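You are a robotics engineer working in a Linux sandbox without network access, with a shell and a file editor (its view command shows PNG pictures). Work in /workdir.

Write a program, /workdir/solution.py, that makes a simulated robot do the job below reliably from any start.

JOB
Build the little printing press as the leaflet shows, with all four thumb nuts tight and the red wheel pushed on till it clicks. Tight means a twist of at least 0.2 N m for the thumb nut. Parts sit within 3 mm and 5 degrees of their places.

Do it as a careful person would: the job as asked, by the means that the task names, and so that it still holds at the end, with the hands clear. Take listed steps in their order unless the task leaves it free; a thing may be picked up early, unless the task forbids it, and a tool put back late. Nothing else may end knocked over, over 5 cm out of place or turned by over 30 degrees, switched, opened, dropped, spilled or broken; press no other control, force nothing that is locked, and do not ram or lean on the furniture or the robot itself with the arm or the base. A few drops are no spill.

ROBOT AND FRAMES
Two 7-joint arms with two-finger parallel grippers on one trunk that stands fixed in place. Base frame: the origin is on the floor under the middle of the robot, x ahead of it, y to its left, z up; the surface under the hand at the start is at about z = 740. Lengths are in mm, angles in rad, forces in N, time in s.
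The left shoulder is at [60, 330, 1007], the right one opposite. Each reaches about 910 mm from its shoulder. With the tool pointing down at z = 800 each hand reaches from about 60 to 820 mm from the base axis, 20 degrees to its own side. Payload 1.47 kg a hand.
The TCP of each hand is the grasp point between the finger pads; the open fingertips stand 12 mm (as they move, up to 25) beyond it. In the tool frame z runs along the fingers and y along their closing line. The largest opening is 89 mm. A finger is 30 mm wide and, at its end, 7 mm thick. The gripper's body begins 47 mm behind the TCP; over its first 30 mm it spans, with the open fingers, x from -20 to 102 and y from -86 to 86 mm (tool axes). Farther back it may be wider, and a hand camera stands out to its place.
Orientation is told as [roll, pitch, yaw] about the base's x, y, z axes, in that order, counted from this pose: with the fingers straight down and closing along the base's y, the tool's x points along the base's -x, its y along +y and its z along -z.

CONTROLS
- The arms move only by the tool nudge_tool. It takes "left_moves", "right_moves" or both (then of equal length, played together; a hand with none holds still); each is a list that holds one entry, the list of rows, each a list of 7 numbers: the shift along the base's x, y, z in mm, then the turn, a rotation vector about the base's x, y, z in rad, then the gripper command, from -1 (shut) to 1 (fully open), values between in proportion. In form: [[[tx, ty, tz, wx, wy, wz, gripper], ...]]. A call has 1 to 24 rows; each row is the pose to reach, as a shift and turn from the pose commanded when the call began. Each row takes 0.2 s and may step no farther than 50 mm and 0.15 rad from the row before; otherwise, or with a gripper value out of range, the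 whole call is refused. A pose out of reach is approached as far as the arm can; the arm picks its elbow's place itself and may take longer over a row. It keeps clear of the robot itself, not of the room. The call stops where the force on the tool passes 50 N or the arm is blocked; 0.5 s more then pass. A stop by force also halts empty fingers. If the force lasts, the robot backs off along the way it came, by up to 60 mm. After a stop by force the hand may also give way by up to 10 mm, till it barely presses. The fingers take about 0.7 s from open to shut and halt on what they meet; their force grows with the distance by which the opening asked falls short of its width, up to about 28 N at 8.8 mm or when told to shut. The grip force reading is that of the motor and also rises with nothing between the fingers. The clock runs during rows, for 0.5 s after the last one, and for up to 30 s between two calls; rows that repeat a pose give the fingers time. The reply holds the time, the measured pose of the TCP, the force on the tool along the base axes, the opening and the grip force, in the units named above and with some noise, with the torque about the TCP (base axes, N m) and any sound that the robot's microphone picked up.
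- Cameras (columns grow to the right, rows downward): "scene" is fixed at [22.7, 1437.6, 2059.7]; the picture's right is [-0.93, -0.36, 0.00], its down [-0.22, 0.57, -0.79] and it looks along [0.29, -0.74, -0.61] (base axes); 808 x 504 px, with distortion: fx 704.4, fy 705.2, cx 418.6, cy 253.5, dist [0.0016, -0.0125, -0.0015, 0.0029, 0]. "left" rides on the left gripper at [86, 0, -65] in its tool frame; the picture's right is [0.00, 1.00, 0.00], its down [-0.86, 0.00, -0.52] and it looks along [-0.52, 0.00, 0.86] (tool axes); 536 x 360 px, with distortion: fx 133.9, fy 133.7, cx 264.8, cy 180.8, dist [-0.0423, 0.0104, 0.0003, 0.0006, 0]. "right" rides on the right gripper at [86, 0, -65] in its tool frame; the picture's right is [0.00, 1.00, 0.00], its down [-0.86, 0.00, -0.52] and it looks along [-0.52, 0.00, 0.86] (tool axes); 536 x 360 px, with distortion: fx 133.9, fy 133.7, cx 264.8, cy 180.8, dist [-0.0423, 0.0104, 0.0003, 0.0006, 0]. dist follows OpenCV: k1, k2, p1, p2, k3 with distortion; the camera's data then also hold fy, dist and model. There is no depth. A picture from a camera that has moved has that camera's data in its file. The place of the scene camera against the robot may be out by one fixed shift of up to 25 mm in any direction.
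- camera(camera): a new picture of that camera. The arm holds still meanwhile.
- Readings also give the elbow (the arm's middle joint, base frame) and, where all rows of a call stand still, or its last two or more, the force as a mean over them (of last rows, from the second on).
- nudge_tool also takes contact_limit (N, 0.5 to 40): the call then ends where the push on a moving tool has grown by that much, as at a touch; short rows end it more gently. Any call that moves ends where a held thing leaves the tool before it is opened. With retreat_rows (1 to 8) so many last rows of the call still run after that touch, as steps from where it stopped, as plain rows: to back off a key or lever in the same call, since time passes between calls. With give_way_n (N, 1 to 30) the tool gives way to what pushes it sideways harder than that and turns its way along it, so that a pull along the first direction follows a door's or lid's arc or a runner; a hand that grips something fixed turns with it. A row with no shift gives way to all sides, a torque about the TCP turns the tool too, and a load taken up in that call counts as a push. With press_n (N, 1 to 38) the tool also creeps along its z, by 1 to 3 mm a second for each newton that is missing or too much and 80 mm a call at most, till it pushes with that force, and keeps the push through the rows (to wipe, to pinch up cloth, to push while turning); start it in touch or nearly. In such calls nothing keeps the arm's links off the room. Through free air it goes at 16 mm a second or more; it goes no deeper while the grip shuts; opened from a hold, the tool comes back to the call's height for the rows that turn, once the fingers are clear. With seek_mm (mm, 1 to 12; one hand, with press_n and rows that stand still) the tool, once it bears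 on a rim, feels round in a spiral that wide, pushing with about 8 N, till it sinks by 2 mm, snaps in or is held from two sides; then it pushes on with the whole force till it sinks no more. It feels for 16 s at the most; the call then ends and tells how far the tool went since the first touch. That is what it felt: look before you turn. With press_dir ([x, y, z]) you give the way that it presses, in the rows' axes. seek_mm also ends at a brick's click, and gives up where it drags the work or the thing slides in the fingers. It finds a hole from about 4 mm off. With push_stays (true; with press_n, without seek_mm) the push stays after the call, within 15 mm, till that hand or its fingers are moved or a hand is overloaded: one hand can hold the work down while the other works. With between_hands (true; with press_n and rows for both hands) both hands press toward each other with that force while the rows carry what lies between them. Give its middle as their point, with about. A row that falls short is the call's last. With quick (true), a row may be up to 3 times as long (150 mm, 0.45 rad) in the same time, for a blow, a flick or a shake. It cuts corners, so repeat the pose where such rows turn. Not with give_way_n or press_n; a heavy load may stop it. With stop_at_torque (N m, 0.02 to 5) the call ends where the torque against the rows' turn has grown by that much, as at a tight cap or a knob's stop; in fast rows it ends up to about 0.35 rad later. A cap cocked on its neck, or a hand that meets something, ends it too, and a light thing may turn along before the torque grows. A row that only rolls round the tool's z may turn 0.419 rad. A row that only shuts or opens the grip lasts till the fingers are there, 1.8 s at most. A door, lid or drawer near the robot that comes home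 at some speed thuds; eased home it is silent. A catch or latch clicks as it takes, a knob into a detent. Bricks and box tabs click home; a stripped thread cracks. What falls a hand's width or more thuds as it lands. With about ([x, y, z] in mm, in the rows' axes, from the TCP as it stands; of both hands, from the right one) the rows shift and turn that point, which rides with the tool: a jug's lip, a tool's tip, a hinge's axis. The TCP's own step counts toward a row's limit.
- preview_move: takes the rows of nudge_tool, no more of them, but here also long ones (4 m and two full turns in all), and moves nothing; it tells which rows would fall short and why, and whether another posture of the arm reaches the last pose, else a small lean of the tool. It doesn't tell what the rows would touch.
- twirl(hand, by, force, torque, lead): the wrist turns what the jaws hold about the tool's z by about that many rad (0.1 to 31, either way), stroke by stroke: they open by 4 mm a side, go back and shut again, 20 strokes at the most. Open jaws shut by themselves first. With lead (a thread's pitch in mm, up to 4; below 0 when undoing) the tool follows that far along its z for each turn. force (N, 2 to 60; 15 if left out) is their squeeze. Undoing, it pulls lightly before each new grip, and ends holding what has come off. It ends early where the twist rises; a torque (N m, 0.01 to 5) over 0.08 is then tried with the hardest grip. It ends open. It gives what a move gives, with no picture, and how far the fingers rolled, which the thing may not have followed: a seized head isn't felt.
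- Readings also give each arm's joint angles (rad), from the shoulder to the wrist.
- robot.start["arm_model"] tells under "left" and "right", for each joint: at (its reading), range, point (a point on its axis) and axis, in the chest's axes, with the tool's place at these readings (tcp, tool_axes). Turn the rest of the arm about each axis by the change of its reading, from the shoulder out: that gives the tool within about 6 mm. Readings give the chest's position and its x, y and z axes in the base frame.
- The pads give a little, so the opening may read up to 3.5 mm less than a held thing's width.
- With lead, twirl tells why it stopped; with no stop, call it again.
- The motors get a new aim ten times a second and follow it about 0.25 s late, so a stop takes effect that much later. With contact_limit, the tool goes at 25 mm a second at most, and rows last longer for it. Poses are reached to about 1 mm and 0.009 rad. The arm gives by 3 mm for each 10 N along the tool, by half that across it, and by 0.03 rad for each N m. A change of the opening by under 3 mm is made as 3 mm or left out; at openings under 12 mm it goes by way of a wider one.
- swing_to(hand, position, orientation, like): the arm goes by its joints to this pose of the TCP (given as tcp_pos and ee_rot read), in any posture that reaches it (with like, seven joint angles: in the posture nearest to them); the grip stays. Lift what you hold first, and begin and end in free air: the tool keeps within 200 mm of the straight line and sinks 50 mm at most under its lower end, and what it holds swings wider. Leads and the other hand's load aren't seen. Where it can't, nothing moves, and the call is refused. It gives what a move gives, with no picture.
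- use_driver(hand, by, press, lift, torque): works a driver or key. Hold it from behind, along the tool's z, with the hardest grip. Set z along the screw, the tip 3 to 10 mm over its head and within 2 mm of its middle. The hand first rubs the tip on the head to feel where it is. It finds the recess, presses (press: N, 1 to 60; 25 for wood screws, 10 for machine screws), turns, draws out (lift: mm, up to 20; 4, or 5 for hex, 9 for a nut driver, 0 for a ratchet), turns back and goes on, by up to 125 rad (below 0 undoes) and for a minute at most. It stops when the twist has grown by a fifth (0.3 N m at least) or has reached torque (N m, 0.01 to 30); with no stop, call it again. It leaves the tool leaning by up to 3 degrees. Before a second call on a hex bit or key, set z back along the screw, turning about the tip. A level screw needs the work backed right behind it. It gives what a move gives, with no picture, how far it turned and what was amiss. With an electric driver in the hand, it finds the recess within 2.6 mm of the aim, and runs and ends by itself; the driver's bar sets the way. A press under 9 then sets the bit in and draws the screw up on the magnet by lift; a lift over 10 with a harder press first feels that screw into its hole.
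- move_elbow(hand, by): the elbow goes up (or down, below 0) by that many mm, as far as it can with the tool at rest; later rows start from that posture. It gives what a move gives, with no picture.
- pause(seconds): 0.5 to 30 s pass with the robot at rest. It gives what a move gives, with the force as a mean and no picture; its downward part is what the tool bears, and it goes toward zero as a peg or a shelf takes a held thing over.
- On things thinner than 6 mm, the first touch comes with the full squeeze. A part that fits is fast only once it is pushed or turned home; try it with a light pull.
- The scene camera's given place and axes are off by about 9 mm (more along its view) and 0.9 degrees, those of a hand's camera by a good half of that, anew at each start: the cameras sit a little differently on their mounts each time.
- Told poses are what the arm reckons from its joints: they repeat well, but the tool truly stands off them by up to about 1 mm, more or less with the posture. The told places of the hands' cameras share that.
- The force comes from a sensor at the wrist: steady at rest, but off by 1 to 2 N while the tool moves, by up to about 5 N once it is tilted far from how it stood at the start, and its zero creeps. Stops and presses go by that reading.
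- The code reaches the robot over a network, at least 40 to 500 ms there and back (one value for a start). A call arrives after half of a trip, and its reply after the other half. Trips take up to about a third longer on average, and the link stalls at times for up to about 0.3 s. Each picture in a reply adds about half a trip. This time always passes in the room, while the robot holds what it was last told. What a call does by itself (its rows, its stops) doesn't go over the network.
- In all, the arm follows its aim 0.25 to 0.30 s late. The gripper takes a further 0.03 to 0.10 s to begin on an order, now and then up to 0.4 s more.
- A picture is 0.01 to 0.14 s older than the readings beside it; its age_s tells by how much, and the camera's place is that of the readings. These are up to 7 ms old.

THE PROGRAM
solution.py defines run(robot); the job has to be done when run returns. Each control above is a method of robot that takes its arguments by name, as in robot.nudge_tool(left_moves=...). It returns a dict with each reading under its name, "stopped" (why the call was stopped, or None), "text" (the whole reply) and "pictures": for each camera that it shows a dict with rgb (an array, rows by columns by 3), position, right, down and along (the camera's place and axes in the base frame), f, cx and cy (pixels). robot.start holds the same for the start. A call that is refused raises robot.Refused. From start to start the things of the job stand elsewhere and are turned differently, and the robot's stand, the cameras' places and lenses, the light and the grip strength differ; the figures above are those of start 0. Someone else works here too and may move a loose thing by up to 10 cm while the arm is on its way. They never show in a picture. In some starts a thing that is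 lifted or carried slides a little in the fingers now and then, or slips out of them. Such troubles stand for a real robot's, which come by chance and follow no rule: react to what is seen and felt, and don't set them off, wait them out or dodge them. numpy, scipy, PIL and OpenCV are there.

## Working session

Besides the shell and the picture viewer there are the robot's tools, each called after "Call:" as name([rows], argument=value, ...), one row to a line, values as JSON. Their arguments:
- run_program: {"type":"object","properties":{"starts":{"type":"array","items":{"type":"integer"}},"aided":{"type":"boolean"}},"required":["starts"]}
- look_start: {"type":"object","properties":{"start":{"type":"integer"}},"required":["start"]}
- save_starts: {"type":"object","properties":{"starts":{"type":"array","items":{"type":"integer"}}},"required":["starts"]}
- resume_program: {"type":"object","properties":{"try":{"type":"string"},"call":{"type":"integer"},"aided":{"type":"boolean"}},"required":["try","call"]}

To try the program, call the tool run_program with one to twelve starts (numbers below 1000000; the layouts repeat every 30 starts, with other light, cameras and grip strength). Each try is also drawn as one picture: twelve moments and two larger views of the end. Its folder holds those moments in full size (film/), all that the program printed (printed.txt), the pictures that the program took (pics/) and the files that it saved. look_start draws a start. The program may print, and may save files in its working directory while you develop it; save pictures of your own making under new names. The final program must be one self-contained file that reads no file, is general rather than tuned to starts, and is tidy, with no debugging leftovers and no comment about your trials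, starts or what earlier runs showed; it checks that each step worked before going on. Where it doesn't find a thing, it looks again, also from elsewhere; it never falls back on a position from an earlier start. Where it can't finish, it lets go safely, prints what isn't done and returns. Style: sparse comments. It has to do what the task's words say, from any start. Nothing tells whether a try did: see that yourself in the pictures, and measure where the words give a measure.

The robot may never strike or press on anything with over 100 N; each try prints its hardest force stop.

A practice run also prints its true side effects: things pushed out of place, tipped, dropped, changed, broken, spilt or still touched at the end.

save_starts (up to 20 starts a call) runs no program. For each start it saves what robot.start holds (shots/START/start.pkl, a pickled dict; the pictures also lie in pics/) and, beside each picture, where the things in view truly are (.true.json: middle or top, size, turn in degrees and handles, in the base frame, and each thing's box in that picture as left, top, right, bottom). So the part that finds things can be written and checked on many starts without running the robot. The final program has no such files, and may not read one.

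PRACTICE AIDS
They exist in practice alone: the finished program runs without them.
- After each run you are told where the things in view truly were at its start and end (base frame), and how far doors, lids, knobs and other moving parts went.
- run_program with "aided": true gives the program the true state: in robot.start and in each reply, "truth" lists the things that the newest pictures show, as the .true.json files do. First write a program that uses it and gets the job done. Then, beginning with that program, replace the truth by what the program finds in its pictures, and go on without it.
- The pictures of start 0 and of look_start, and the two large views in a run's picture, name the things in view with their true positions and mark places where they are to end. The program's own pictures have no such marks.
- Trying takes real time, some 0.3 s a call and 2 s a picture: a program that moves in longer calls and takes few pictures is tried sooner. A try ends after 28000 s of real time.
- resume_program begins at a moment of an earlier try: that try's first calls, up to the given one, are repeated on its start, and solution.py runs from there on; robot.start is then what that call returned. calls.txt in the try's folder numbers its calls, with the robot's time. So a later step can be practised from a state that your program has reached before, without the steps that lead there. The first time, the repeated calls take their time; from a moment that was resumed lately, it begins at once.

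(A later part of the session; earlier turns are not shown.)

```bash
cd /workdir/dev; cat src/e0_colours.py | cut -c1-160; cat src/e_eye.py src/f_find.py
```

```text
# ---------------------------------------------------------------- colours

# A one-layer network: a pixel's colour against the table's (TONES), to the stuff that it shows (STUFFS).
TONES = np.float32([
    [0.78, -11.14, 13.97, 6.07, 2.27, -0.11, -1.25, -10.01, 3.71, 13.38, -13.84],
    [0.65, -1.91, -2.89, 1.43, -0.16, -6.66, -1.19, -1.14, 1.55, 0.38, -0.79],
    [-1.82, -0.51, 4.16, 2.34, 0.52, -0.59, 1.78, 0.72, 0.66, 1.33, -3.08],
    [-0.98, -9.81, 4.67, 7.60, -81.35, 5.72, 7.30, -18.56, 0.84, 10.23, -0.91],
    [1.43, -4.02, -1.93, -1.10, -9.67, -0.87, 1.80, -5.02, 4.15, 3.07, -0.51],
    [-0.41, -0.46, 0.67, 0.93, -0.42, -1.35, 1.35, 0.45, 0.76, 0.59, -1.46],
    [-1.76, 1.18, -0.64, 0.53, 0.31, 1.98, 0.03, 0.42, 1.28, 0.62, 2.79],
])
STUFFS = {
    "table": [-1.94, -0.13, -2.63, 2.47, -0.14, 3.89, -0.81, 3.85, -3.56, 6.65, -1.61, -2.17],
    "wood": [0.13, 1.59, 1.00, 2.80, -0.52, -0.11, 1.32, -4.83, 0.10, 0.78, 3.46, -2.07],
    "green": [0.50, -1.38, -1.44, -4.64, 0.52, 0.59, 3.71, 1.02, -1.31, -2.36, -0.00, 0.10],
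    "red": [-0.29, 0.73, 1.99, 4.84, -1.61, -0.14, -3.44, 0.50, 0.54, 1.21, -0.98, -0.89],
    "orange": [-3.19, -5.56, -0.23, -1.51, -0.81, 2.94, 3.49, -0.43, -1.73, -0.02, -3.05, 1.52],
    "brown": [-3.74, -5.40, 0.06, 2.69, 0.10, 0.68, -1.46, -3.13, -2.52, -3.26, 3.20, 0.27],
    "yellow": [2.76, 2.12, 2.32, -3.20, 0.95, 1.42, 5.26, 2.65, 1.09, 1.37, 0.46, -0.13],
    "bronze": [0.51, -0.14, 1.17, -0.35, 1.22, 3.73, 4.44, -1.70, -1.20, -0.67, 0.50, 1.08],
    "white": [0.06, 3.87, -1.14, 2.24, 1.33, 0.26, -2.27, -0.14, 1.46, -1.52, -1.88, -0.27],
    "steel": [-0.69, -0.10, 1.18, 0.97, -0.29, -1.66, -3.87, 0.59, 1.97, -1.76, 2.65, 0.58],
    "black": [3.68, 3.33, -1.34, -4.52, 0.33, -3.93, -2.26, 2.06, 4.20, -0.36, -1.57, -1.82],
    "rubber": [2.20, 1.11, -0.91, -1.83, -1.13, -7.64, -4.15, -0.45, 0.94, -0.02, -1.20, 3.97],
}


# ---------------------------------------------------------------- seeing

def table_grid(step, z=TABLE, x=(280, 880), y=(-700, 500)):
    return np.stack(np.meshgrid(np.arange(*x, step), np.arange(*y, step), [z], indexing="ij"), -1)[:, :, 0]


def paint(image, points, value):
    cv2.fillConvexPoly(image, cv2.convexHull(np.round(points * 8).astype(np.int32)), value, cv2.LINE_8, 3)


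class View:
    """One picture of a hand camera."""

    def __init__(self, picture, arm):
        self.arm, self.tool, self.gap = arm, arm.T, arm.gap
        u, _, v = np.linalg.svd(np.array([picture["right"], picture["down"], picture["along"]], float).T)
        self.told = pose(picture["position"], u @ v)
        self.focal = vec(picture["f"], picture.get("fy", picture["f"]))
        self.centre = vec(picture["cx"], picture["cy"])
        self.lens = np.array(picture.get("dist", np.zeros(5)), float)
        self.rgb = np.asarray(picture["rgb"][:int(self.centre[1] + 0.74 * self.focal[1])], np.float32) / 255
        self.linear = self.rgb ** 2.2
        self.size = vec(*self.rgb.shape[1::-1])
        self.fingers = (gripper(round(self.gap))[1], self.tool)

    @property
    def T(self):
        return self.told @ self.arm.mount

    def project(self, Q):
        """Pixels of points that are given in the camera's frame."""
        k1, k2, p1, p2, k3 = self.lens
        z = np.maximum(Q[..., 2], 1.0)
        x, y = Q[..., 0] / z, Q[..., 1] / z
        r2 = np.minimum(x * x + y * y, 6.5)
        f = 1 + r2 * (k1 + r2 * (k2 + r2 * k3))
        return np.stack([x * f + 2 * p1 * x * y + p2 * (r2 + 2 * x * x),
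                         y * f + p1 * (r2 + 2 * y * y) + 2 * p2 * x * y], -1) * self.focal + self.centre

    def pixels(self, P):
        return self.project(apply(inv(self.T), P))

    def inside(self, uv, border=5):
        return np.all((uv > border) & (uv < self.size - border), -1)

    def density(self, P):
        """Pixels per square millimetre at these points, as the camera faces them; nil outside the picture."""
        Q = apply(inv(self.T), P)
        return self.inside(self.project(Q)) * self.focal.prod() / np.sum(Q ** 2, -1)

    def odds(self):
        """For each stuff, the log odds that a pixel shows it."""
        q = np.log(cv2.GaussianBlur(self.rgb, (0, 0), 0.6) + 0.02)
        tone = np.dstack([q[..., 0] - q[..., 1], q[..., 2] - q[..., 1], q[..., 1]])
        uv = self.pixels(table_grid(12.0)).reshape(-1, 2)
        samples = self.sample(tone, uv[None, self.inside(uv)])[0]
        table = np.median(samples[np.argsort(np.abs(samples[:, :2] - PINE) @ (2, 1))[:int(0.7 * len(samples))]], 0)
        tone -= table
        bare = np.exp(-np.sum((tone / np.float32([0.07, 0.2, 1])) ** 2, 2, keepdims=True))
        small = cv2.resize(np.dstack([tone * bare, bare]), None, fx=0.25, fy=0.25, interpolation=cv2.INTER_AREA)
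        small = cv2.GaussianBlur(small, (0, 0), 2.5) + 0.05 * cv2.GaussianBlur(small, (0, 0), 10)
        around = cv2.resize(small[..., :3] / (small[..., 3:] + 1e-3), tone.shape[1::-1])
        layer = np.tanh(np.dstack([tone - around, around + np.float32([0, 0, table[2] + 0.7])]) @ TONES[:-1] + TONES[-1])
        p = {stuff: np.exp(layer @ np.float32(w[:-1]) + w[-1]) for stuff, w in STUFFS.items()}
        total = sum(p.values())
        odds = {stuff: np.clip(np.log(a / (0.6 * p["table"] + 0.04 * (total - a) + 1e-9)), -3, 3) for stuff, a in p.items()}
        return {**odds, "cap": -odds["red"]}

    def uncovered(self, solids):
        """A mask of the pixels that neither the gripper nor these solids fill."""
        mask = np.ones(self.rgb.shape[:2], np.float32)
        for S, T in [self.fingers, *solids]:
            for rings, _ in S.pieces:
                Q = apply(inv(self.T) @ T, rings.reshape(-1, 3))
                a, b = Q[Q[:, 2] > 5, None], Q[Q[:, 2] <= 5]
                if len(a):
                    cuts = a + (b - a) * (a[..., 2:] - 5) / (a[..., 2:] - b[:, 2:])
                    paint(mask, self.project(np.vstack([a[:, 0], cuts.reshape(-1, 3)])), 0)
        return mask

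    def hidden(self, P, others):
        """Which of these points lie behind the fingers or other solids."""
        eye, hidden = self.T[:3, 3], np.zeros(len(P), bool)
        rays, ranges = unit(P - eye), np.linalg.norm(P - eye, axis=1)
        for S, T in [self.fingers, *others]:
            offset = apply(T, S.middle) - eye
            near = ~hidden & (np.linalg.norm(np.cross(rays, offset), axis=1) < S.radius) \
                & (ranges > np.linalg.norm(offset) - S.radius)
            if near.any():
                hidden[near] = S.cast(apply(inv(T), eye), rays[near] @ T[:3, :3])[0] < ranges[near] - 1.0
        return hidden

    def edges(self, S, M, others, most=350):
        """The clean visible edges of S at pose M in the camera's frame: points, pixels, outward normals, stuffs."""
        eye = inv(M)[:3, 3]
        facing = np.einsum("nij,nj->ni", S.flanks, S.points - eye) < 0
        sharp = np.sum(S.flanks[:, 0] * S.flanks[:, 1], 1) < 0.8
        Q = apply(M, S.points)
        i = np.nonzero(((facing[:, 0] != facing[:, 1]) | facing[:, 0] & sharp) & self.inside(self.project(Q)))[0]
        i = i[::max(1, len(i) // (3 * most), int(0.5 * np.linalg.norm(eye - S.middle) / self.focal[0]))]
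        ranges = np.linalg.norm(Q[i], axis=1)
        across = np.cross(unit(S.points[i] - eye), S.tangents[i])
        keep = (S.cast(eye, unit(S.points[i] - eye))[0] > ranges - 0.4) & (np.linalg.norm(across, axis=1) > 0.25)
        P, along, across = S.points[i][keep], S.tangents[i][keep], unit(across[keep])
        uv = self.project(apply(M, P))
        normal = unit(self.project(apply(M, P + 0.1 * along)) - uv)[:, ::-1] * (-1, 1)
        pixel = across * (0.1 / np.sum((self.project(apply(M, P + 0.1 * across)) - uv) * normal, 1))[:, None]
        a, b, c, d = (S.cast(eye, unit(P + pixel * s - eye)) for s in (-1.5, -0.05, 0.05, 1.5))

        def same(p, q):
            smooth = (np.sum(p[2] * q[2], 1) > 0.75) & (np.abs(np.minimum(p[0], 1e4) - np.minimum(q[0], 1e4)) < 15)
            return (S.stuff[p[1]] == S.stuff[q[1]]) & ((p[1] < 0) | smooth)

        outline = S.stuff[b[1]] != S.stuff[c[1]]
        plain = (S.stuff[a[1]] == S.stuff[b[1]]) & (S.stuff[c[1]] == S.stuff[d[1]])
        keep = np.where(outline, plain, ~same(b, c) & same(a, b) & same(c, d))
        for s in (-2, 2):
            keep[keep] = ~self.hidden(apply(self.T @ M, (P + pixel * s)[keep]), others)
        flip = b[0] > c[0]
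        normal[flip] *= -1
        stuff = S.stuff[np.where(flip, c[1], b[1])]
        keep &= stuff != "wood"
        return P[keep], uv[keep], normal[keep], stuff[keep], outline[keep]

    def sample(self, image, uv, border=cv2.BORDER_REPLICATE):
        uv = uv.astype(np.float32)
        return cv2.remap(image, uv[..., 0], uv[..., 1], cv2.INTER_LINEAR, borderMode=border)

    def steps(self, uv, normal, stuff, outline, reach):
        """Offset and strength of the likeliest colour step along each normal; an outline has its stuff within."""
        s = np.arange(-reach - 1, reach + 1.01, 0.25)
        line = uv[:, None] + s[:, None] * normal[:, None]
        profile = sum(self.sample(self.linear, line + k * normal[:, None, ::-1] * (-1, 1)) for k in (-1, 0, 1)) / 3
        ahead, behind, s = profile[:, 6:], profile[:, :-6], s[3:-3]
        slope = np.linalg.norm(ahead - behind, axis=2)
        contrast = np.linalg.norm(np.log((ahead + 0.015) / (behind + 0.015)), axis=2)
        peak = (slope[:, 1:-1] >= slope[:, 2:]) & (slope[:, 1:-1] > slope[:, :-2])
        fitting = np.full(contrast.shape, 0.6 if reach <= 4 else 0.0)
        for name in STUFFS.keys() & set(stuff[outline]):
            i = outline & (stuff == name)
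            within, beyond = (self.sample(self.odds[name], line[i, 3:-3] + d * normal[i, None]) for d in (-1.3, 1.3))
            fitting[i] = np.clip(0.45 + 0.1 * within + 0.15 * (within - beyond), 0.1, 1)
        merit = peak * (np.minimum(contrast, 1) * fitting * np.exp(-(s / reach) ** 2))[:, 1:-1]
        row, j = np.arange(len(uv)), merit.argmax(1) + 1
        left, top, right = slope[row, j - 1], slope[row, j], slope[row, j + 1]
        offset = s[j] + np.clip(0.125 * (left - right) / np.minimum(left - 2 * top + right, -1e-9), -0.25, 0.25)
        return offset, np.clip(contrast[row, j] / 0.4, 0, 1) ** 2 * fitting[row, j] * (merit.max(1) > 0)


def align(S, views, place, sigma, reaches, others=()):
    """Fits parameters so that the edges of S at place(x, k), in camera k's frame, lie on those in the pictures.

    Also tells what share of the outline was met, and the parameters' remaining spread."""
    sigma = np.array(sigma, float)
    x, support, H = np.zeros(len(sigma)), 0.0, np.eye(len(sigma))
    for reach in reaches:
        found = []
        for k, view in enumerate(views):
            P, uv, normal, stuff, outline = view.edges(S, place(x * sigma, k), others)
            if len(P):
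                offset, weight = view.steps(uv, normal, stuff, outline, reach)
                found.append((k, P, uv + normal * offset[:, None], normal, weight, outline))
        if not found:
            return x * sigma, 0.0, sigma

        def misses(y):
            return np.concatenate([np.sum((views[k].project(apply(place(y * sigma, k), P)) - uv) * n, 1)
                                   for k, P, uv, n, _, _ in found])

        weight, outline = (np.concatenate([f[j] for f in found]) for j in (4, 5))
        miss = misses(x)
        J = np.array([misses(x + 1e-3 * e) - miss for e in np.eye(len(x))]).T * 1e3
        step = np.zeros(len(x))
        for scale in reach * np.linspace(0.6, 0.25, 6):
            w = weight / (1 + ((miss + J @ step) / max(scale, 0.5)) ** 2) ** 2 / (0.25 * reach) ** 2 / 3
            H = J.T @ (J * w[:, None]) + np.eye(len(x))
            step = -np.linalg.solve(H, J.T @ (w * miss) + x)
        x = x + step
        support = float(np.sum(weight * np.exp(-((miss + J @ step) / 0.8) ** 2)) / (np.where(outline, 1, 0.6).sum() + 3))
    return x * sigma, support, np.sqrt(np.diag(np.linalg.inv(H))) * sigma


def settle(S, T, views, sigma, reaches=(3, 2, 1.5, 1.5), others=()):
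    cameras = [inv(view.T) for view in views]
    d, support, spread_ = align(S, views, lambda x, k: cameras[k] @ nudged(T, x, S.middle), sigma, reaches, others)
    return nudged(T, d, S.middle), support, spread_


def calibrate(views, F, reaches):
    """Finds the frame's pose together with the camera's true place on its hand."""
    arm = views[0].arm
    cameras = [view.T for view in views]
    sigma = [6, 6, 0.3, 0.001, 0.001, 0.03] + [4, 4, 5, 0.01, 0.01, 0.01] + [0.3, 0.3, 0.3, 1e-3, 1e-3, 1e-3] * len(views)

    def place(x, k):
        return inv(cameras[k] @ twist(x[6:12]) @ twist(x[12 + 6 * k:18 + 6 * k])) @ F @ twist(x[:6])

    x, support, _ = align(FRAME, views, place, sigma, reaches)
    arm.mount = arm.mount @ twist(x[6:12])
    return F @ twist(x[:6]), support


# ---------------------------------------------------------------- finding things

def likeness(S, T, views, others):
    """The mean odds of the right colours over what should show of S at T, and how many pixels that is."""
    aims = S.low + (S.high - S.low) * (np.arange(500)[:, None] * vec(0.8192, 0.6710, 0.5497) % 1)
    total = count = 1e-6
    for view in views:
        eye = apply(inv(T), view.T[:3, 3])
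        rays = unit(aims - eye)
        reach, piece, _ = S.cast(eye, rays)
        P, stuff = apply(T, eye + rays[piece >= 0] * reach[piece >= 0, None]), S.stuff[piece[piece >= 0]]
        area = np.abs(unit(S.middle - eye)) @ ((S.high - S.low).prod() / (S.high - S.low))
        weight = view.density(P) * ~view.hidden(P, others) * area / len(aims)
        for name in view.odds.keys() & set(stuff):
            i = stuff == name
            total += view.sample(view.odds[name], view.pixels(P[None, i]))[0] @ weight[i]
            count += weight[i].sum()
    return total / count, count


def match(S, poses, views, masks, reach, step):
    """That one of the poses, shifted along the table by up to `reach`, whose silhouettes cover the best colours."""
    centre = apply(poses[0], S.middle)
    n, m = int(1.5 * S.radius / step) + 1, int(reach / step)
    line = np.arange(-n - m, n + m + 1) * step
    grid = centre + np.stack(np.meshgrid(line, line, [0], indexing="ij"), -1)[:, :, 0]
    stuffs = sorted(views[0].odds.keys() & set(S.stuff))
    ends = np.cumsum([2 * rings.shape[1] for rings, _ in S.pieces])[:-1]
    scores = np.zeros((len(poses), 2 * m + 1, 2 * m + 1))
    for view, mask in zip(views, masks):
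        eye, uv = view.T[:3, 3], view.pixels(grid)
        maps = [view.sample(view.odds[stuff] * mask, uv, cv2.BORDER_CONSTANT) for stuff in stuffs]
        weight = (eye[2] - centre[2]) / np.linalg.norm(eye - centre) ** 2
        for score, T in zip(scores, poses):
            P = apply(T, S.corners)
            P = eye + (P - eye) * (eye[2] - centre[2]) / np.maximum(eye[2] - P[:, 2:], 10)
            canvas = np.zeros((2 * n + 1,) * 2, np.uint8)
            for points, stuff in zip(np.split((P - centre)[:, 1::-1] / step + n, ends), S.stuff):
                paint(canvas, points, stuffs.index(stuff) + 1 if stuff in stuffs else 0)
            for k, image in enumerate(maps):
                score += weight * cv2.matchTemplate(image, np.float32(canvas == k + 1), cv2.TM_CCORR)
    k, i, j = np.unravel_index(scores.argmax(), scores.shape)
    return shifted(poses[k], vec(i - m, j - m, 0) * step)


def best_views(S, T, views, others, most=6):
    P = apply(T, S.probes[::len(S.probes) // 25])
    worth = [np.sum(view.density(P) * ~view.hidden(P, others)) for view in views]
    return [views[k] for k in np.argsort(worth)[::-1][:most] if worth[k] > 0.1 * max(worth)]


def turned(S, T, angles):
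    return [nudged(T, vec(0, 0, 0, 0, 0, a), S.middle) for a in angles]


def locate(S, poses, views, masks, reach):
    """A coarse match, then a finer one about it."""
    step = max(S.radius / 18, 1.5)
    T = match(S, poses, views, masks, reach, step)
    return match(S, turned(S, T, np.radians([0, -8, -4, 4, 8])), views, masks, 2 * step, step / 2)


def peaks(stuff, grid, size, views, masks):
    """Places on this grid where the pictures agree on a colour, the likeliest first."""
    total, seen = 0.0, 0.0
    for view, mask in zip(views, masks):
        uv, weight = view.pixels(grid), np.sqrt(view.density(grid))
        total += weight * view.sample(view.odds[stuff] * mask, uv)
        seen += weight * view.sample(mask, uv)
    score = cv2.GaussianBlur(total / (seen + 0.25 * np.sqrt(len(views))), (0, 0), size / 12)
    while score.max() > 0.15:
        place = grid.reshape(-1, 3)[score.argmax()]
        score[np.linalg.norm(grid - place, axis=2) < 1.3 * size] = 0
        yield place


def bareness(S, T, views, others):
    """What share of the table round about S looks bare."""
    a = np.arange(24) * np.pi / 12
    u, P = np.c_[np.cos(a), np.sin(a), 0 * a], apply(T, S.corners)
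    ring = np.vstack([P[(P @ u.T).argmax(0)] + u * d for d in (7, 16)]) * (1, 1, 0) + TABLE * EZ
    bare = count = 1e-6
    for view in views:
        weight = view.density(ring) * ~view.hidden(ring, [(S, T), *others])
        bare += weight @ (view.sample(view.odds["table"], view.pixels(ring[None]))[0] > 0)
        count += weight.sum()
    return bare / count


def find_frame(views):
    masks = [view.uncovered([]) for view in views]
    for x, y, _ in itertools.islice(peaks("green", table_grid(3.0, TABLE + 70), 120, views, masks), 4):
        F = locate(FRAME, turned(FRAME, flat(x, y, TABLE), np.radians(range(-80, 90, 10))), views, masks, 90)
        colour, pixels = likeness(FRAME, F, views, [])
        if colour > 1.3 and pixels > 1000:
            return F
    return None


def rested(kind, T):
    """T put level on the table or on the part's rest, where it is nearly so."""
    for R, shelf in itertools.product(kind.lies, (kind.shelf, 0)):
        lean = np.cross(T[:3, :3] @ R[2], EZ)
        even = nudged(T, np.r_[0, 0, 0, lean], kind.solid.middle)
        even[2, 3] = kind.lying(R, shelf)[2, 3]
        if T[2, :3] @ R[2] > np.cos(0.06) and abs(even[2, 3] - T[2, 3]) < 4:
            return even
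    return T


class Find:
    """A part fitted to the pictures. Its mark is above nil if it is really there; its score ranks it among rivals."""

    def __init__(self, kind, T, views, others, doubt=1.0):
        S, self.views = kind.solid, best_views(kind.solid, T, views, others)
        sway = doubt * (0.01 + kind.shelf / 160)
        sigma = [4, 4, doubt * (1 + kind.shelf / 3), sway, sway, 0.1]
        T, _, _ = settle(S, T, self.views, sigma, (7, 4, 3, 2)[kind is not BED:], others)
        self.T, self.support, _ = settle(S, rested(kind, T), self.views, [2, 2, 0.3, 0.003, 0.003, 0.03], (2, 1.5), others)
        self.colour, self.pixels = likeness(S, self.T, self.views, others)
        self.score = self.support + 0.2 * self.colour
        self.mark = min(self.support - 0.2, self.score - 0.55, self.pixels / 40 - 1)


def identify(kind, place, views, masks, others, tipped):
    """The best fit of a part near this place, however it is turned; with `tipped`, however it lies."""
    S, finds = kind.solid, []
    for k, R in enumerate(kind.lies if tipped else kind.lies[:1]):
        T = shifted(kind.lying(R, kind.shelf * (k == 0)), place * (1, 1, 0))
        near = best_views(S, T, views, others)
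        span = 1 if kind is NUT and abs(R[2, 2]) > 0.9 else 180
        for flip in (0, 180)[:1 + (span > 1 and (k > 0 or not kind.flips))] if near else ():
            yaws = np.radians(np.arange(0, span, 12) + flip - 84)
            rough = locate(S, turned(S, T, yaws), near, [masks[view] for view in near], max(0.8 * S.radius, 14))
            finds.append(Find(kind, rough, views, others))
            finds[-1].score -= 0.02 * (k > 0 or flip > 0)
    finds.sort(key=lambda find: -find.score)
    for find in finds[:2] if tipped and len(views) > 1 else ():
        finds.append(Find(kind, find.T, views, others, 25 if kind.rest is None else 2))
        finds[-1].score -= 0.06
    return max(finds, key=lambda find: find.score, default=None)


def discover(kind, wanted, views, others, grid, tipped):
    """The likeliest parts of this kind over this grid."""
    S, found, others = kind.solid, [], list(others)
    masks = {view: view.uncovered(others) for view in views}
    height = kind.lying(np.eye(3), kind.shelf)[2, 3] + S.middle[2] - TABLE
    grid = grid + EZ * (min(height, 30) if tipped else height)

    def vacant(p, margin):
        return all(B.distance(apply(inv(TB), p[None]), 20) > margin for B, TB in others)

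    places = (p for p in peaks(kind.stuff, grid, max(kind.width, 20), views, masks.values()) if vacant(p, 4))
    for place in itertools.islice(places, wanted + 4):
        find = identify(kind, place, views, masks, others, tipped)
        if find:
            find.mark -= max(0, 0.6 - bareness(S, find.T, find.views, others))
            if find.mark > 0 and vacant(apply(find.T, S.middle), 0):
                found.append(find)
                others.append((S, find.T))
                masks.update({view: mask * view.uncovered([(S, find.T)]) for view, mask in masks.items()})
        if sum(find.mark > 0.28 for find in found) >= wanted:
            break
    return sorted(found, key=lambda find: -find.mark)[:wanted]
```

```bash
cd /workdir/dev; cat src/h_rig.py; cat xlog.py truthworld.py dv.py
```

```text
# ---------------------------------------------------------------- moving and looking about the table

class Rig:
    """The robot and what it knows of the table."""

    def __init__(self, robot):
        self.robot, self.reading = robot, dict(robot.start)
        self.arms = [Arm(self, hand) for hand in HANDS]
        self.F, self.things, self.rests, self.busy = None, [], [], None
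        self.lost, self.slots, self.clicked = [], [], False

    def call(self, name, **arguments):
        try:
            reply = getattr(self.robot, name)(**arguments)
        except self.robot.Refused as refusal:
            raise Trouble(f"the robot refused: {refusal}")
        self.reading.update(reply)
        self.clicked |= any(sound in str(reply.get("heard")) for sound in ("snap", "click"))
        return reply

    def look(self, arm):
        return View(self.call("camera", camera=arm.hand)["pictures"][arm.hand], arm)

    def loose(self, kind):
        return [t for t in self.things if t.kind is kind and t.seat is None]

    def solids(self, *but):
        return [(FRAME, self.F), (BACKDROP, self.F)] + [(t.solid, t.T) for t in self.things if t not in but]

    def obstacles(self, *but):
        return self.solids(*but) + self.rests if self.F is not None else []

    def parking(self, arm):
        return tool_pose(vec(360, 470 * arm.side, 1030, 0, 0, 1.57 * arm.side))

    def park(self):
        if self.busy:
            self.travel(self.busy, self.parking(self.busy), hold=0)
        self.busy = None

    def travel(self, arm, goal, gap=None, hold=2):
        """Goes through free air to `goal`: straight where the arm stays well placed, else by its joints, high up."""
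        if self.busy is not arm:
            self.park()
        self.busy, load = arm, arm.load
        hand, obstacles = gripper(round(arm.gap if gap is None else gap))[0], self.obstacles(load)
        if gap is not None and abs(gap - arm.asked) > 2:
            if clearance([(hand, arm.T)], obstacles, 6) < 6:
                self.travel(arm, tool_pose(arm.raised(stance(arm.T), 970)), hold=0)
            arm.jaws(gap)
        body = [(hand, np.eye(4))] + ([(load.solid, load.hold)] if load else [])
        route = arm.route(arm.T, arm.q, goal, body, obstacles)
        upright = arm.upright(goal)
        if route is None or upright is not None and np.abs(route[1] - upright)[:6].max() > (1.0 if load else 0.6):
            here, there = (tool_pose(arm.raised(stance(T), 1030)) for T in (arm.T, goal))
            start = arm.upright(there)
            up = arm.route(arm.T, arm.q, here, body, obstacles)
            if up and start is not None and arm.route(there, start, goal, body, obstacles):
                if not arm.send(up[0]):
                    raise Trouble("the arm was stopped on its way up")
                if not arm.swing(there) and arm.swing(self.parking(arm)):
                    arm.swing(there)
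                route = arm.route(arm.T, arm.q, goal, body, obstacles)
        if route is None or not arm.send(route[0] + [goal] * max(hold, not route[0])):
            arm.shunned.append(goal)
            raise Trouble("the arm was stopped on its way" if route else "there is no free way")

    def tour(self, arm, stances):
        """Pictures from those of these stances that the arm gets to."""
        for s in stances:
            try:
                self.travel(arm, tool_pose(arm.raised(vec(*s), 0)), OPEN)
            except Trouble:
                continue
            yield self.look(arm)

    def round_trip(self, arm, shift=0):
        (x, y), s = self.F[:2, 3] + shift, arm.side
        return list(self.tour(arm, [
            (520, y + 330 * s, 990, 0, 0, 0.7 * s), (x - 20, y + 10 * s, 935, 0, 0, (0.45 if y * s < 230 else 0.9) * s),
            (x - 10, y, 935, 0, 0, 1.57 * s), (x + 20, y, 935, 0, -0.4, 3.14 * s),
            (x + 30, y + 280 * s, 960, 0, -0.5, 3.14 * s), (450, y + 230 * s, 960, 0, -0.5, 3.14 * s)]))

    def survey(self):
        """Finds the frame, sets the hand cameras right by it, and finds the parts."""
        views = [View(self.reading["pictures"][arm.hand], arm) for arm in self.arms]
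        for arm in self.arms:
            arm.swing(self.parking(arm))
        self.F = find_frame(views)
        for arm, y in itertools.product(self.arms, (0, 250)):
            if self.F is None:
                self.F = find_frame(list(self.tour(arm, [(480, y * arm.side, 1100, 0, 0, a * arm.side) for a in (0.7, 1.57)])))
        if self.F is None:
            raise Trouble("the frame was not found")
        views, fits = [], []
        for arm in self.arms:
            own = self.round_trip(arm)
            if len(own) < 3:
                raise Trouble("the frame can't be looked at")
            F, _ = calibrate(own, self.F, (14, 10, 8, 6, 4, 3))
            F, support = calibrate(own, F, (2, 1.5, 1.5))
            views += own
            fits.append((support - 0.002 * np.linalg.norm(F[:3, 3] - arm.shoulder), F))
        self.F = max(fits, key=lambda fit: fit[0])[1]
        for kind in BOLD_FIRST:
            for find in discover(kind, len(kind.seats), views, self.solids(), self.area(self.F[:2, 3], 690), False):
                self.things.append(Thing(kind, find.T))
                if kind.rest:
                    self.rests.append((kind.rest, flat(*find.T[:2, 3], TABLE, heading(find.T))))
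                    self.slots.append((kind, find.T))

    def area(self, place, half):
        x, y = place
        return table_grid(3.0, TABLE, (max(x - half, 255), min(x + half, self.F[0, 3] + 290)), (y - half, y + half))

    def missing(self, kind):
        return len(kind.seats) - sum(t.kind is kind for t in self.things)

    def forget(self, thing):
        self.things.remove(thing)
        self.lost.append(thing.middle[:2])

    def search_near(self, place):
        """Looks from three sides at a place where something is amiss, and finds anew the parts that have moved."""
        x, y = place
        arm = min(self.arms, key=lambda a: abs(y - a.shoulder[1]) - 150 * (a is self.busy))
        s = arm.side
        stances = [(x, y, 920, 0, 0, 1.57 * s), (x - 70, y + 60 * s, 920, 0, 0, 0.7 * s), (x - 20, y - 70 * s, 920, 0, -0.2, 2.6 * s),
                   (x + 20, y, 960, 0, -0.4, 3.14 * s), (x - 60, y, 980, 0, 0, 0.3 * s)]
        views = list(itertools.islice(self.tour(arm, stances), 3))
        if len(views) < 2:
            return
        for thing in [t for t in self.things if t.seat is None and np.linalg.norm(t.middle[:2] - place) < 200]:
            find = Find(thing.kind, thing.T, views, self.solids(thing), 0.3)
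            if find.pixels > 150 and find.mark < 0.1:
                self.things.remove(thing)
        for kind in filter(self.missing, BOLD_FIRST):
            for find in discover(kind, self.missing(kind), views, self.solids(), self.area(place, 300), True):
                self.things.append(Thing(kind, find.T))
                if np.linalg.norm(self.things[-1].middle[:2] - place) > 150:
                    self.forget(self.things[-1])

    def follow_up(self):
        """Looks at the places where parts were lost or glimpsed."""
        for _ in range(6):
            if self.lost and any(map(self.missing, KINDS)):
                self.search_near(self.lost.pop(0))
        self.lost.clear()

    def search(self, kinds):
        """Looks all over the table for the missing parts of these kinds; False if some stay missing."""
        for shift in (vec(0, 0), vec(60, -110), vec(-80, 110), vec(-150, -200)):
            if any(map(self.missing, kinds)):
                views = [view for arm in sorted(self.arms, key=lambda a: a is not self.busy) for view in self.round_trip(arm, shift)]
                for kind in filter(self.missing, kinds):
                    finds = discover(kind, self.missing(kind) + 1, views, self.solids(), self.area(self.F[:2, 3], 750), True)
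                    self.lost += [apply(find.T, kind.solid.middle)[:2] for find in finds]
                self.follow_up()
        return not any(map(self.missing, kinds))
import pickle, time, traceback
np.set_printoptions(suppress=True,linewidth=200,precision=2)
NAMES={'bronze bearing':'bronze bearing','drive roller':'drive roller','orange guide roller':'guide roller','brown press bed':'bed','dark top roller':'top roller','white bearing':'white bearing','black bridge':'bridge','thumb nut':'thumb nut','red hand wheel':'wheel'}
LOGF=open('log.txt','a'); X=dict(calls=0,rig=None,depth=0,tag='')
def log(*a):
    r=X['rig']; print(f"{X['calls']:4d} {r.reading['time_s'] if r else 0:6.0f} "+'  '*X['depth']+' '.join(str(x) for x in a),file=LOGF,flush=True)
def dd(A,B): return np.r_[A[:3,3]-B[:3,3],np.degrees(rotvec(A[:3,:3]@B[:3,:3].T))].round(1)
def true_err(thing,T=None):
    c=[t for t in X['rig'].reading.get('truth',[]) if NAMES.get(t['name'])==thing.kind.name]
    if not c: return ''
    T=thing.T if T is None else T
    P=apply(T,thing.solid.corners); m=(P.min(0)+P.max(0))/2 if thing.kind is not DRIVE else apply(T,thing.solid.middle)
    t=min(c,key=lambda t:np.linalg.norm(t['centre']-m)); return f"truth-est {(t['centre']-m).round(1)}"
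def show(a):
    if isinstance(a,Thing): return f"{a.kind.name}@{a.middle.round()}"
    if isinstance(a,Kind): return a.name
    if isinstance(a,Arm): return a.hand
    if isinstance(a,np.ndarray) and a.shape==(2,): return str(a.round())
    if isinstance(a,Plan):
        lean=lambda T:np.degrees(stance(T)[3:]).round()
        return f"<{a.arm.hand} {show(a.thing)} w{a.width} gap{a.gap:.0f} d{a.drop:.0f} {lean(a.thing.T@a.turn@a.hold)}->{lean(a.goal@a.hold)}>"
    if isinstance(a,(int,float,str)): return str(round(a,2) if isinstance(a,float) else a)
    return ''
def wrapm(cls,name,after=None,quiet=False):
    f=getattr(cls,name)
    def g(self,*a,**k):
        if name=='search' and not any(map(self.missing,a[0])): return True
        if not quiet: log(name,*filter(None,map(show,a))); X['depth']+=1
        old=X['tag']; X['tag']=name if not quiet else old
        try:
            r=f(self,*a,**k)
            if after: after(self,r,*a)
            return r
        except (Trouble,Stuck) as e:
            if not getattr(e,'told',0): log('!!',type(e).__name__,e); e.told=1
            raise
        finally:
            X['tag']=old
            if not quiet: X['depth']-=1
    setattr(cls,name,g)
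_call=Rig.call
def call(self,name,**k):
    X['rig']=self; X['calls']+=1
    r=_call(self,name,**k)
    st=r.get('stopped')
    if st and not('contact_limit' in k or 'stop_at_torque' in k) or 'out of reach' in r['text'] or r.get('heard'):
        log('..',name,'stop=',st,'heard=',r.get('heard'),'REACH' if 'out of reach' in r['text'] else '',[(a.hand,a.T[:3,3].round(),a.force.round()) for a in self.arms if a is self.busy])
    if name=='swing_to': log('swing',k['hand'])
    return r
Rig.call=call
_look=Rig.look
def look(self,arm):
    v=_look(self,arm); d=dict(self.reading); d.update(mount=arm.mount,F=self.F,things=[(t.kind.name,t.T,t.seat) for t in self.things],load=(arm.load.kind.name,arm.load.hold,arm.load.width) if arm.load else None)
    d['index']=self.loose(arm.load.kind).index(arm.load) if arm.load and arm.load.seat is None else 0
    d['pictures']={arm.hand:d['pictures'][arm.hand]}
    pickle.dump(d,open(f"shot_{X['calls']:04d}_{arm.hand}_{X['tag']}.pkl",'wb')); return v
Rig.look=look
def save_state(self):
    pickle.dump(dict(reading={k:v for k,v in self.reading.items() if k!='pictures'},F=self.F,mounts=[a.mount for a in self.arms],asked=[a.asked for a in self.arms],busy=self.busy and self.busy.hand,things=[(t.kind.name,t.T,t.seat) for t in self.things],rests=[([k.name for k in KINDS if k.rest is S][0],T) for S,T in self.rests],slots=[(k.name,T) for k,T in self.slots],open=[(k.name,s) for k,s in self.open],model=self.robot.start['arm_model'] if 'arm_model' in self.robot.start else None),open(f"state_{X['calls']:04d}.pkl",'wb'))
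_persist=Builder.persist
def persist(self,step,*a):
    if self.F is not None and not any(arm.load for arm in self.arms): save_state(self)
    return _persist(self,step,*a)
Builder.persist=persist
wrapm(Rig,'survey',lambda s,r:log('F',s.F[:3,3],round(np.degrees(heading(s.F)),2),len(s.things),'things',[k.name for k in KINDS if len(s.loose(k))<len(k.seats)]))
wrapm(Rig,'search',lambda s,r,*a:log('searched',r)); wrapm(Rig,'forget')
def lie(t): return round(float(np.degrees(np.arccos(np.clip(t.T[2,2],-1,1)))))
wrapm(Rig,'search_near',lambda s,r,p:log('near',p.round(),[f"{show(t)} lie{lie(t)} {true_err(t)}" for t in s.things if t.seat is None and np.linalg.norm(t.middle[:2]-p)<120],'missing',[k.name for k in KINDS if s.missing(k)]))
wrapm(Builder,'slide',lambda s,r,t,*a:log('slid',dd(t.T,s.F)[:3],true_err(t))); wrapm(Builder,'rake'); wrapm(Builder,'put_back'); wrapm(Builder,'confirm',None,True); wrapm(Builder,'make_room')
wrapm(Builder,'mount'); wrapm(Builder,'shift'); wrapm(Builder,'set_down'); wrapm(Builder,'set_in'); wrapm(Builder,'centre_bed',lambda s,r:log('bed',dd(s.seated(BED,0).T,s.seat_pose(BED,0)),true_err(s.seated(BED,0))))
wrapm(Builder,'take',lambda s,r,p,*a:log('held gap',p.arm.gap,true_err(p.thing)))
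wrapm(Builder,'push_home',lambda s,r,t:log('pushed'))
wrapm(Builder,'tighten',lambda s,r,t:log('tight'))
wrapm(Builder,'plan_stroke',lambda s,r,t:log('stroke',r[0].hand,len(r[1]),np.degrees(stance(r[1][0])[3:]).round()),True)
wrapm(Builder,'plan_push',lambda s,r,t,p:log('push',r[0].hand,np.degrees(stance(r[1])[3:]).round()),True)
wrapm(Builder,'gauge',lambda s,r,t,*a:log('gauge',r[0].round(1),round(r[1],2),np.round(r[2],1),true_err(t)),True)
wrapm(Builder,'recover',None,True)
_sl=Builder.sight_load
def sight_load(self,arm,view):
    h=arm.load.hold; r=_sl(self,arm,view); log('load',round(r,2),dd(arm.load.hold,h),true_err(arm.load)); return r
Builder.sight_load=sight_load
wrapm(Builder,'sight_frame',lambda s,r,v:log('frame',dd(r,s.F)[:3]),True)
_sg=Builder.sight_loose
def sight_loose(self,thing,view,*a):
    T=thing.T; _sg(self,thing,view,*a); log('examine',round(max(X['find'][-2:]),2),dd(thing.T,T),true_err(thing))
Builder.sight_loose=sight_loose
_fi=Find.__init__
def fi(self,*a,**k):
    _fi(self,*a,**k); X['find']=X.get('find',[])[-3:]+[self.mark]
Find.__init__=fi
_creep=Arm.creep
def creep(self,*goals,limit=4):
    goal=goals[-1]; f=self.force; r=_creep(self,*goals,limit=limit); log('creep',dd(self.T,goal)[:3],(self.force-f).round(1),'STOP' if self.rig.reading['stopped'] else ''); return r
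Arm.creep=creep
_run=run
def run(robot):
    t0=time.process_time()
    try: _run(robot)
    except Exception: log(traceback.format_exc()); raise
    log('end; cpu',round(time.process_time()-t0))
from dv import *
FC=pickle.load(open('/workdir/dev/frames_coarse.pkl','rb'))
HIDDEN={0:('thumb nut',[747,-139,747.5],8),1:('thumb nut',[773,-213,747.5],0),18:('thumb nut',[769,67,747.5],0),28:('bronze bearing',[752,-268,750],125),4:('white bearing',[808,-47,753],-114),5:('thumb nut',[802,-207,747.5],0),7:('bronze bearing',[792,-178,750],50),9:('white bearing',[791,-86,753],97)}
def truth_things(s):
    seen={}
    for c in ('scene','left','right'):
        d=json.load(open(f'/workdir/shots/{s}/pics/000_{c}.true.json'))
        for t in (d if isinstance(d,list) else d['things']): seen[(t['name'],tuple(t['centre']))]=t
    if s in HIDDEN: n,c,y=HIDDEN[s]; seen[0]=dict(name=n,centre=c,yaw=y)
    return list(seen.values())
def world(s):
    rig=FakeRig(); rig.reading=pickle.load(open(f'/workdir/shots/{s}/start.pkl','rb'))
    arms=[Arm(rig,h) for h in HANDS]
    F=flat(round(FC[s][0]/50)*50,round(FC[s][1]/50)*50,740)
    things=[]
    for t in truth_things(s):
        if t['name'] not in NAMES: continue
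        k,T=true_pose(t)
        if k in('drive roller','wheel') and T[0,0]<0: T=T@pose(R=rot(EZ*np.pi)); T[:3,3]=np.array(t['centre'])-T[:3,:3]@SOL[k].middle
        things.append(Thing(KIND[k],T))
    return rig,arms,F,things
import sys,glob,pickle,time,json
for f in sorted(glob.glob('/workdir/dev/src/*.py')): exec(compile(open(f).read(),f,'exec'))
from shots import sheet,gam
np.set_printoptions(suppress=True,linewidth=200,precision=2)
class FakeRig: pass
def dataset(run):
    rig=FakeRig(); arms={}; views=[]; truth={}
    for f in sorted(glob.glob(f'/workdir/runs/{run}/shot_*.pkl')):
        d=pickle.load(open(f,'rb')); rig.reading=d; h=list(d['pictures'])[0]
        if h not in arms: arms[h]=Arm(rig,h)
        v=View(d['pictures'][h],arms[h]); v.name=f.split('shot_')[1][:-4]; views.append(v)
        for t in d.get('truth',[]): truth[(t['name'],tuple(t['centre']))]=t
    return arms,views,list(truth.values())
def overlay(v,items,size=500,pad=8,others=()):
    E=[v.edges(S,inv(v.T)@T,others) for S,T in items]; uv=np.vstack([e[1] for e in E]); o=np.concatenate([e[4] for e in E])
    if not len(uv): return np.zeros((10,10,3),np.uint8)
    x0,y0=np.maximum(uv.min(0)-pad,0).astype(int); x1,y1=(uv.max(0)+pad).astype(int)
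    sub=(v.rgb[y0:y1,x0:x1]*255).astype(np.uint8); z=size/max(sub.shape[:2])
    im=gam(cv2.resize(sub,None,fx=z,fy=z,interpolation=cv2.INTER_CUBIC))
    for p,a in zip(uv,o): cv2.circle(im,tuple(np.round(((p-[x0,y0]+.5)*z-.5)*16).astype(int).tolist()),14,(255,0,0) if a else (0,255,255),-1,cv2.LINE_AA,4)
    return im[::-1,::-1].copy()
NAMES={'bronze bearing':'bronze bearing','drive roller':'drive roller','orange guide roller':'guide roller','brown press bed':'bed','dark top roller':'top roller','white bearing':'white bearing','black bridge':'bridge','thumb nut':'thumb nut','red hand wheel':'wheel'}
KIND={k.name:k for k in KINDS}; SOL={k.name:k.solid for k in KINDS}; LEAFLET=BACKDROP
def true_pose(t):
    k=NAMES[t['name']]; S=SOL[k]; R=rot(EZ*np.radians(t['yaw']+90))
    return k,pose(np.array(t['centre'])-R@S.middle,R)
def crop(v,c,size,n=520,g=0.7,items=(),others=()):
    eye=v.T[:3,3]; d=unit(np.array(c,float)-eye); ex=-v.T[:3,0]; ex=unit(ex-d*(ex@d)); ey=np.cross(d,ex)
    a=np.linspace(-size/2,size/2,n); P=np.array(c)+a[None,:,None]*ex+a[:,None,None]*ey
    uv=v.project(apply(inv(v.T),P)).astype(np.float32)
    im=gam((np.clip(cv2.remap(v.rgb,uv[...,0],uv[...,1],cv2.INTER_CUBIC),0,1)*255).astype(np.uint8),g)
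    for S,T in items:
        e=v.edges(S,inv(v.T)@T,others); r=apply(T,e[0])-eye; r=r/(r@d)[:,None]*np.linalg.norm(np.array(c)-eye)
        for p,o in zip(np.c_[r@ex,r@ey]/size*(n-1)+(n-1)/2,e[4]): cv2.circle(im,tuple(np.round(p*16).astype(int).tolist()),14,(255,0,0) if o else (0,255,255),-1,cv2.LINE_AA,4)
    return im
def shot(f):
    f=glob.glob(f if f.startswith('/') else f'/workdir/runs/{f}*')[0]
    d=pickle.load(open(f,'rb')); rig=FakeRig(); rig.reading=d; h=list(d['pictures'])[0]; a=Arm(rig,h); a.mount=d['mount']
    v=View(d['pictures'][h],a); v.d=d; v.name=f.split('shot_')[1][:-4]; return v
def scene(f):
    """A Builder as it stood at a saved shot, and the view."""
    f=glob.glob(f'/workdir/runs/{f}*')[0]; d=pickle.load(open(f,'rb'))
    bot=FakeRig(); bot.start=d; bot.Refused=KeyError; B=Builder(bot); B.F=d['F']; h=list(d['pictures'])[0]
    for n,T,seat in d['things']: t=Thing(KIND[n],T); t.seat=seat; B.things.append(t)
    a=B.arms[HANDS.index(h)]; a.mount=d['mount']
    if d.get('load'):
        n,hold,w=d['load']; c=B.loose(KIND[n]); a.load=t=c[d.get('index',0)]; t.hold,t.width=hold,w
    v=View(d['pictures'][h],a); v.d=d; return B,a,v
def state(f,reading=None):
    d=pickle.load(open(sorted(glob.glob(f'/workdir/runs/{f}*'))[0],'rb')); bot=FakeRig(); bot.start=d.get('reading',reading); bot.Refused=KeyError; B=Builder(bot); B.F=d['F']
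    for n,T,seat in d['things']: t=Thing(KIND[n],T); t.seat=seat; B.things.append(t)
    B.rests=[(KIND[n].rest,T) for n,T in d['rests']]; B.slots=[(KIND[n],T) for n,T in d['slots']]; B.open=[(KIND[n],s) for n,s in d['open']]
    for a,m,g in zip(B.arms,d['mounts'],d['asked']): a.mount=m; a.asked=g
    B.busy=d['busy'] and B.arms[HANDS.index(d['busy'])]
    return B
```

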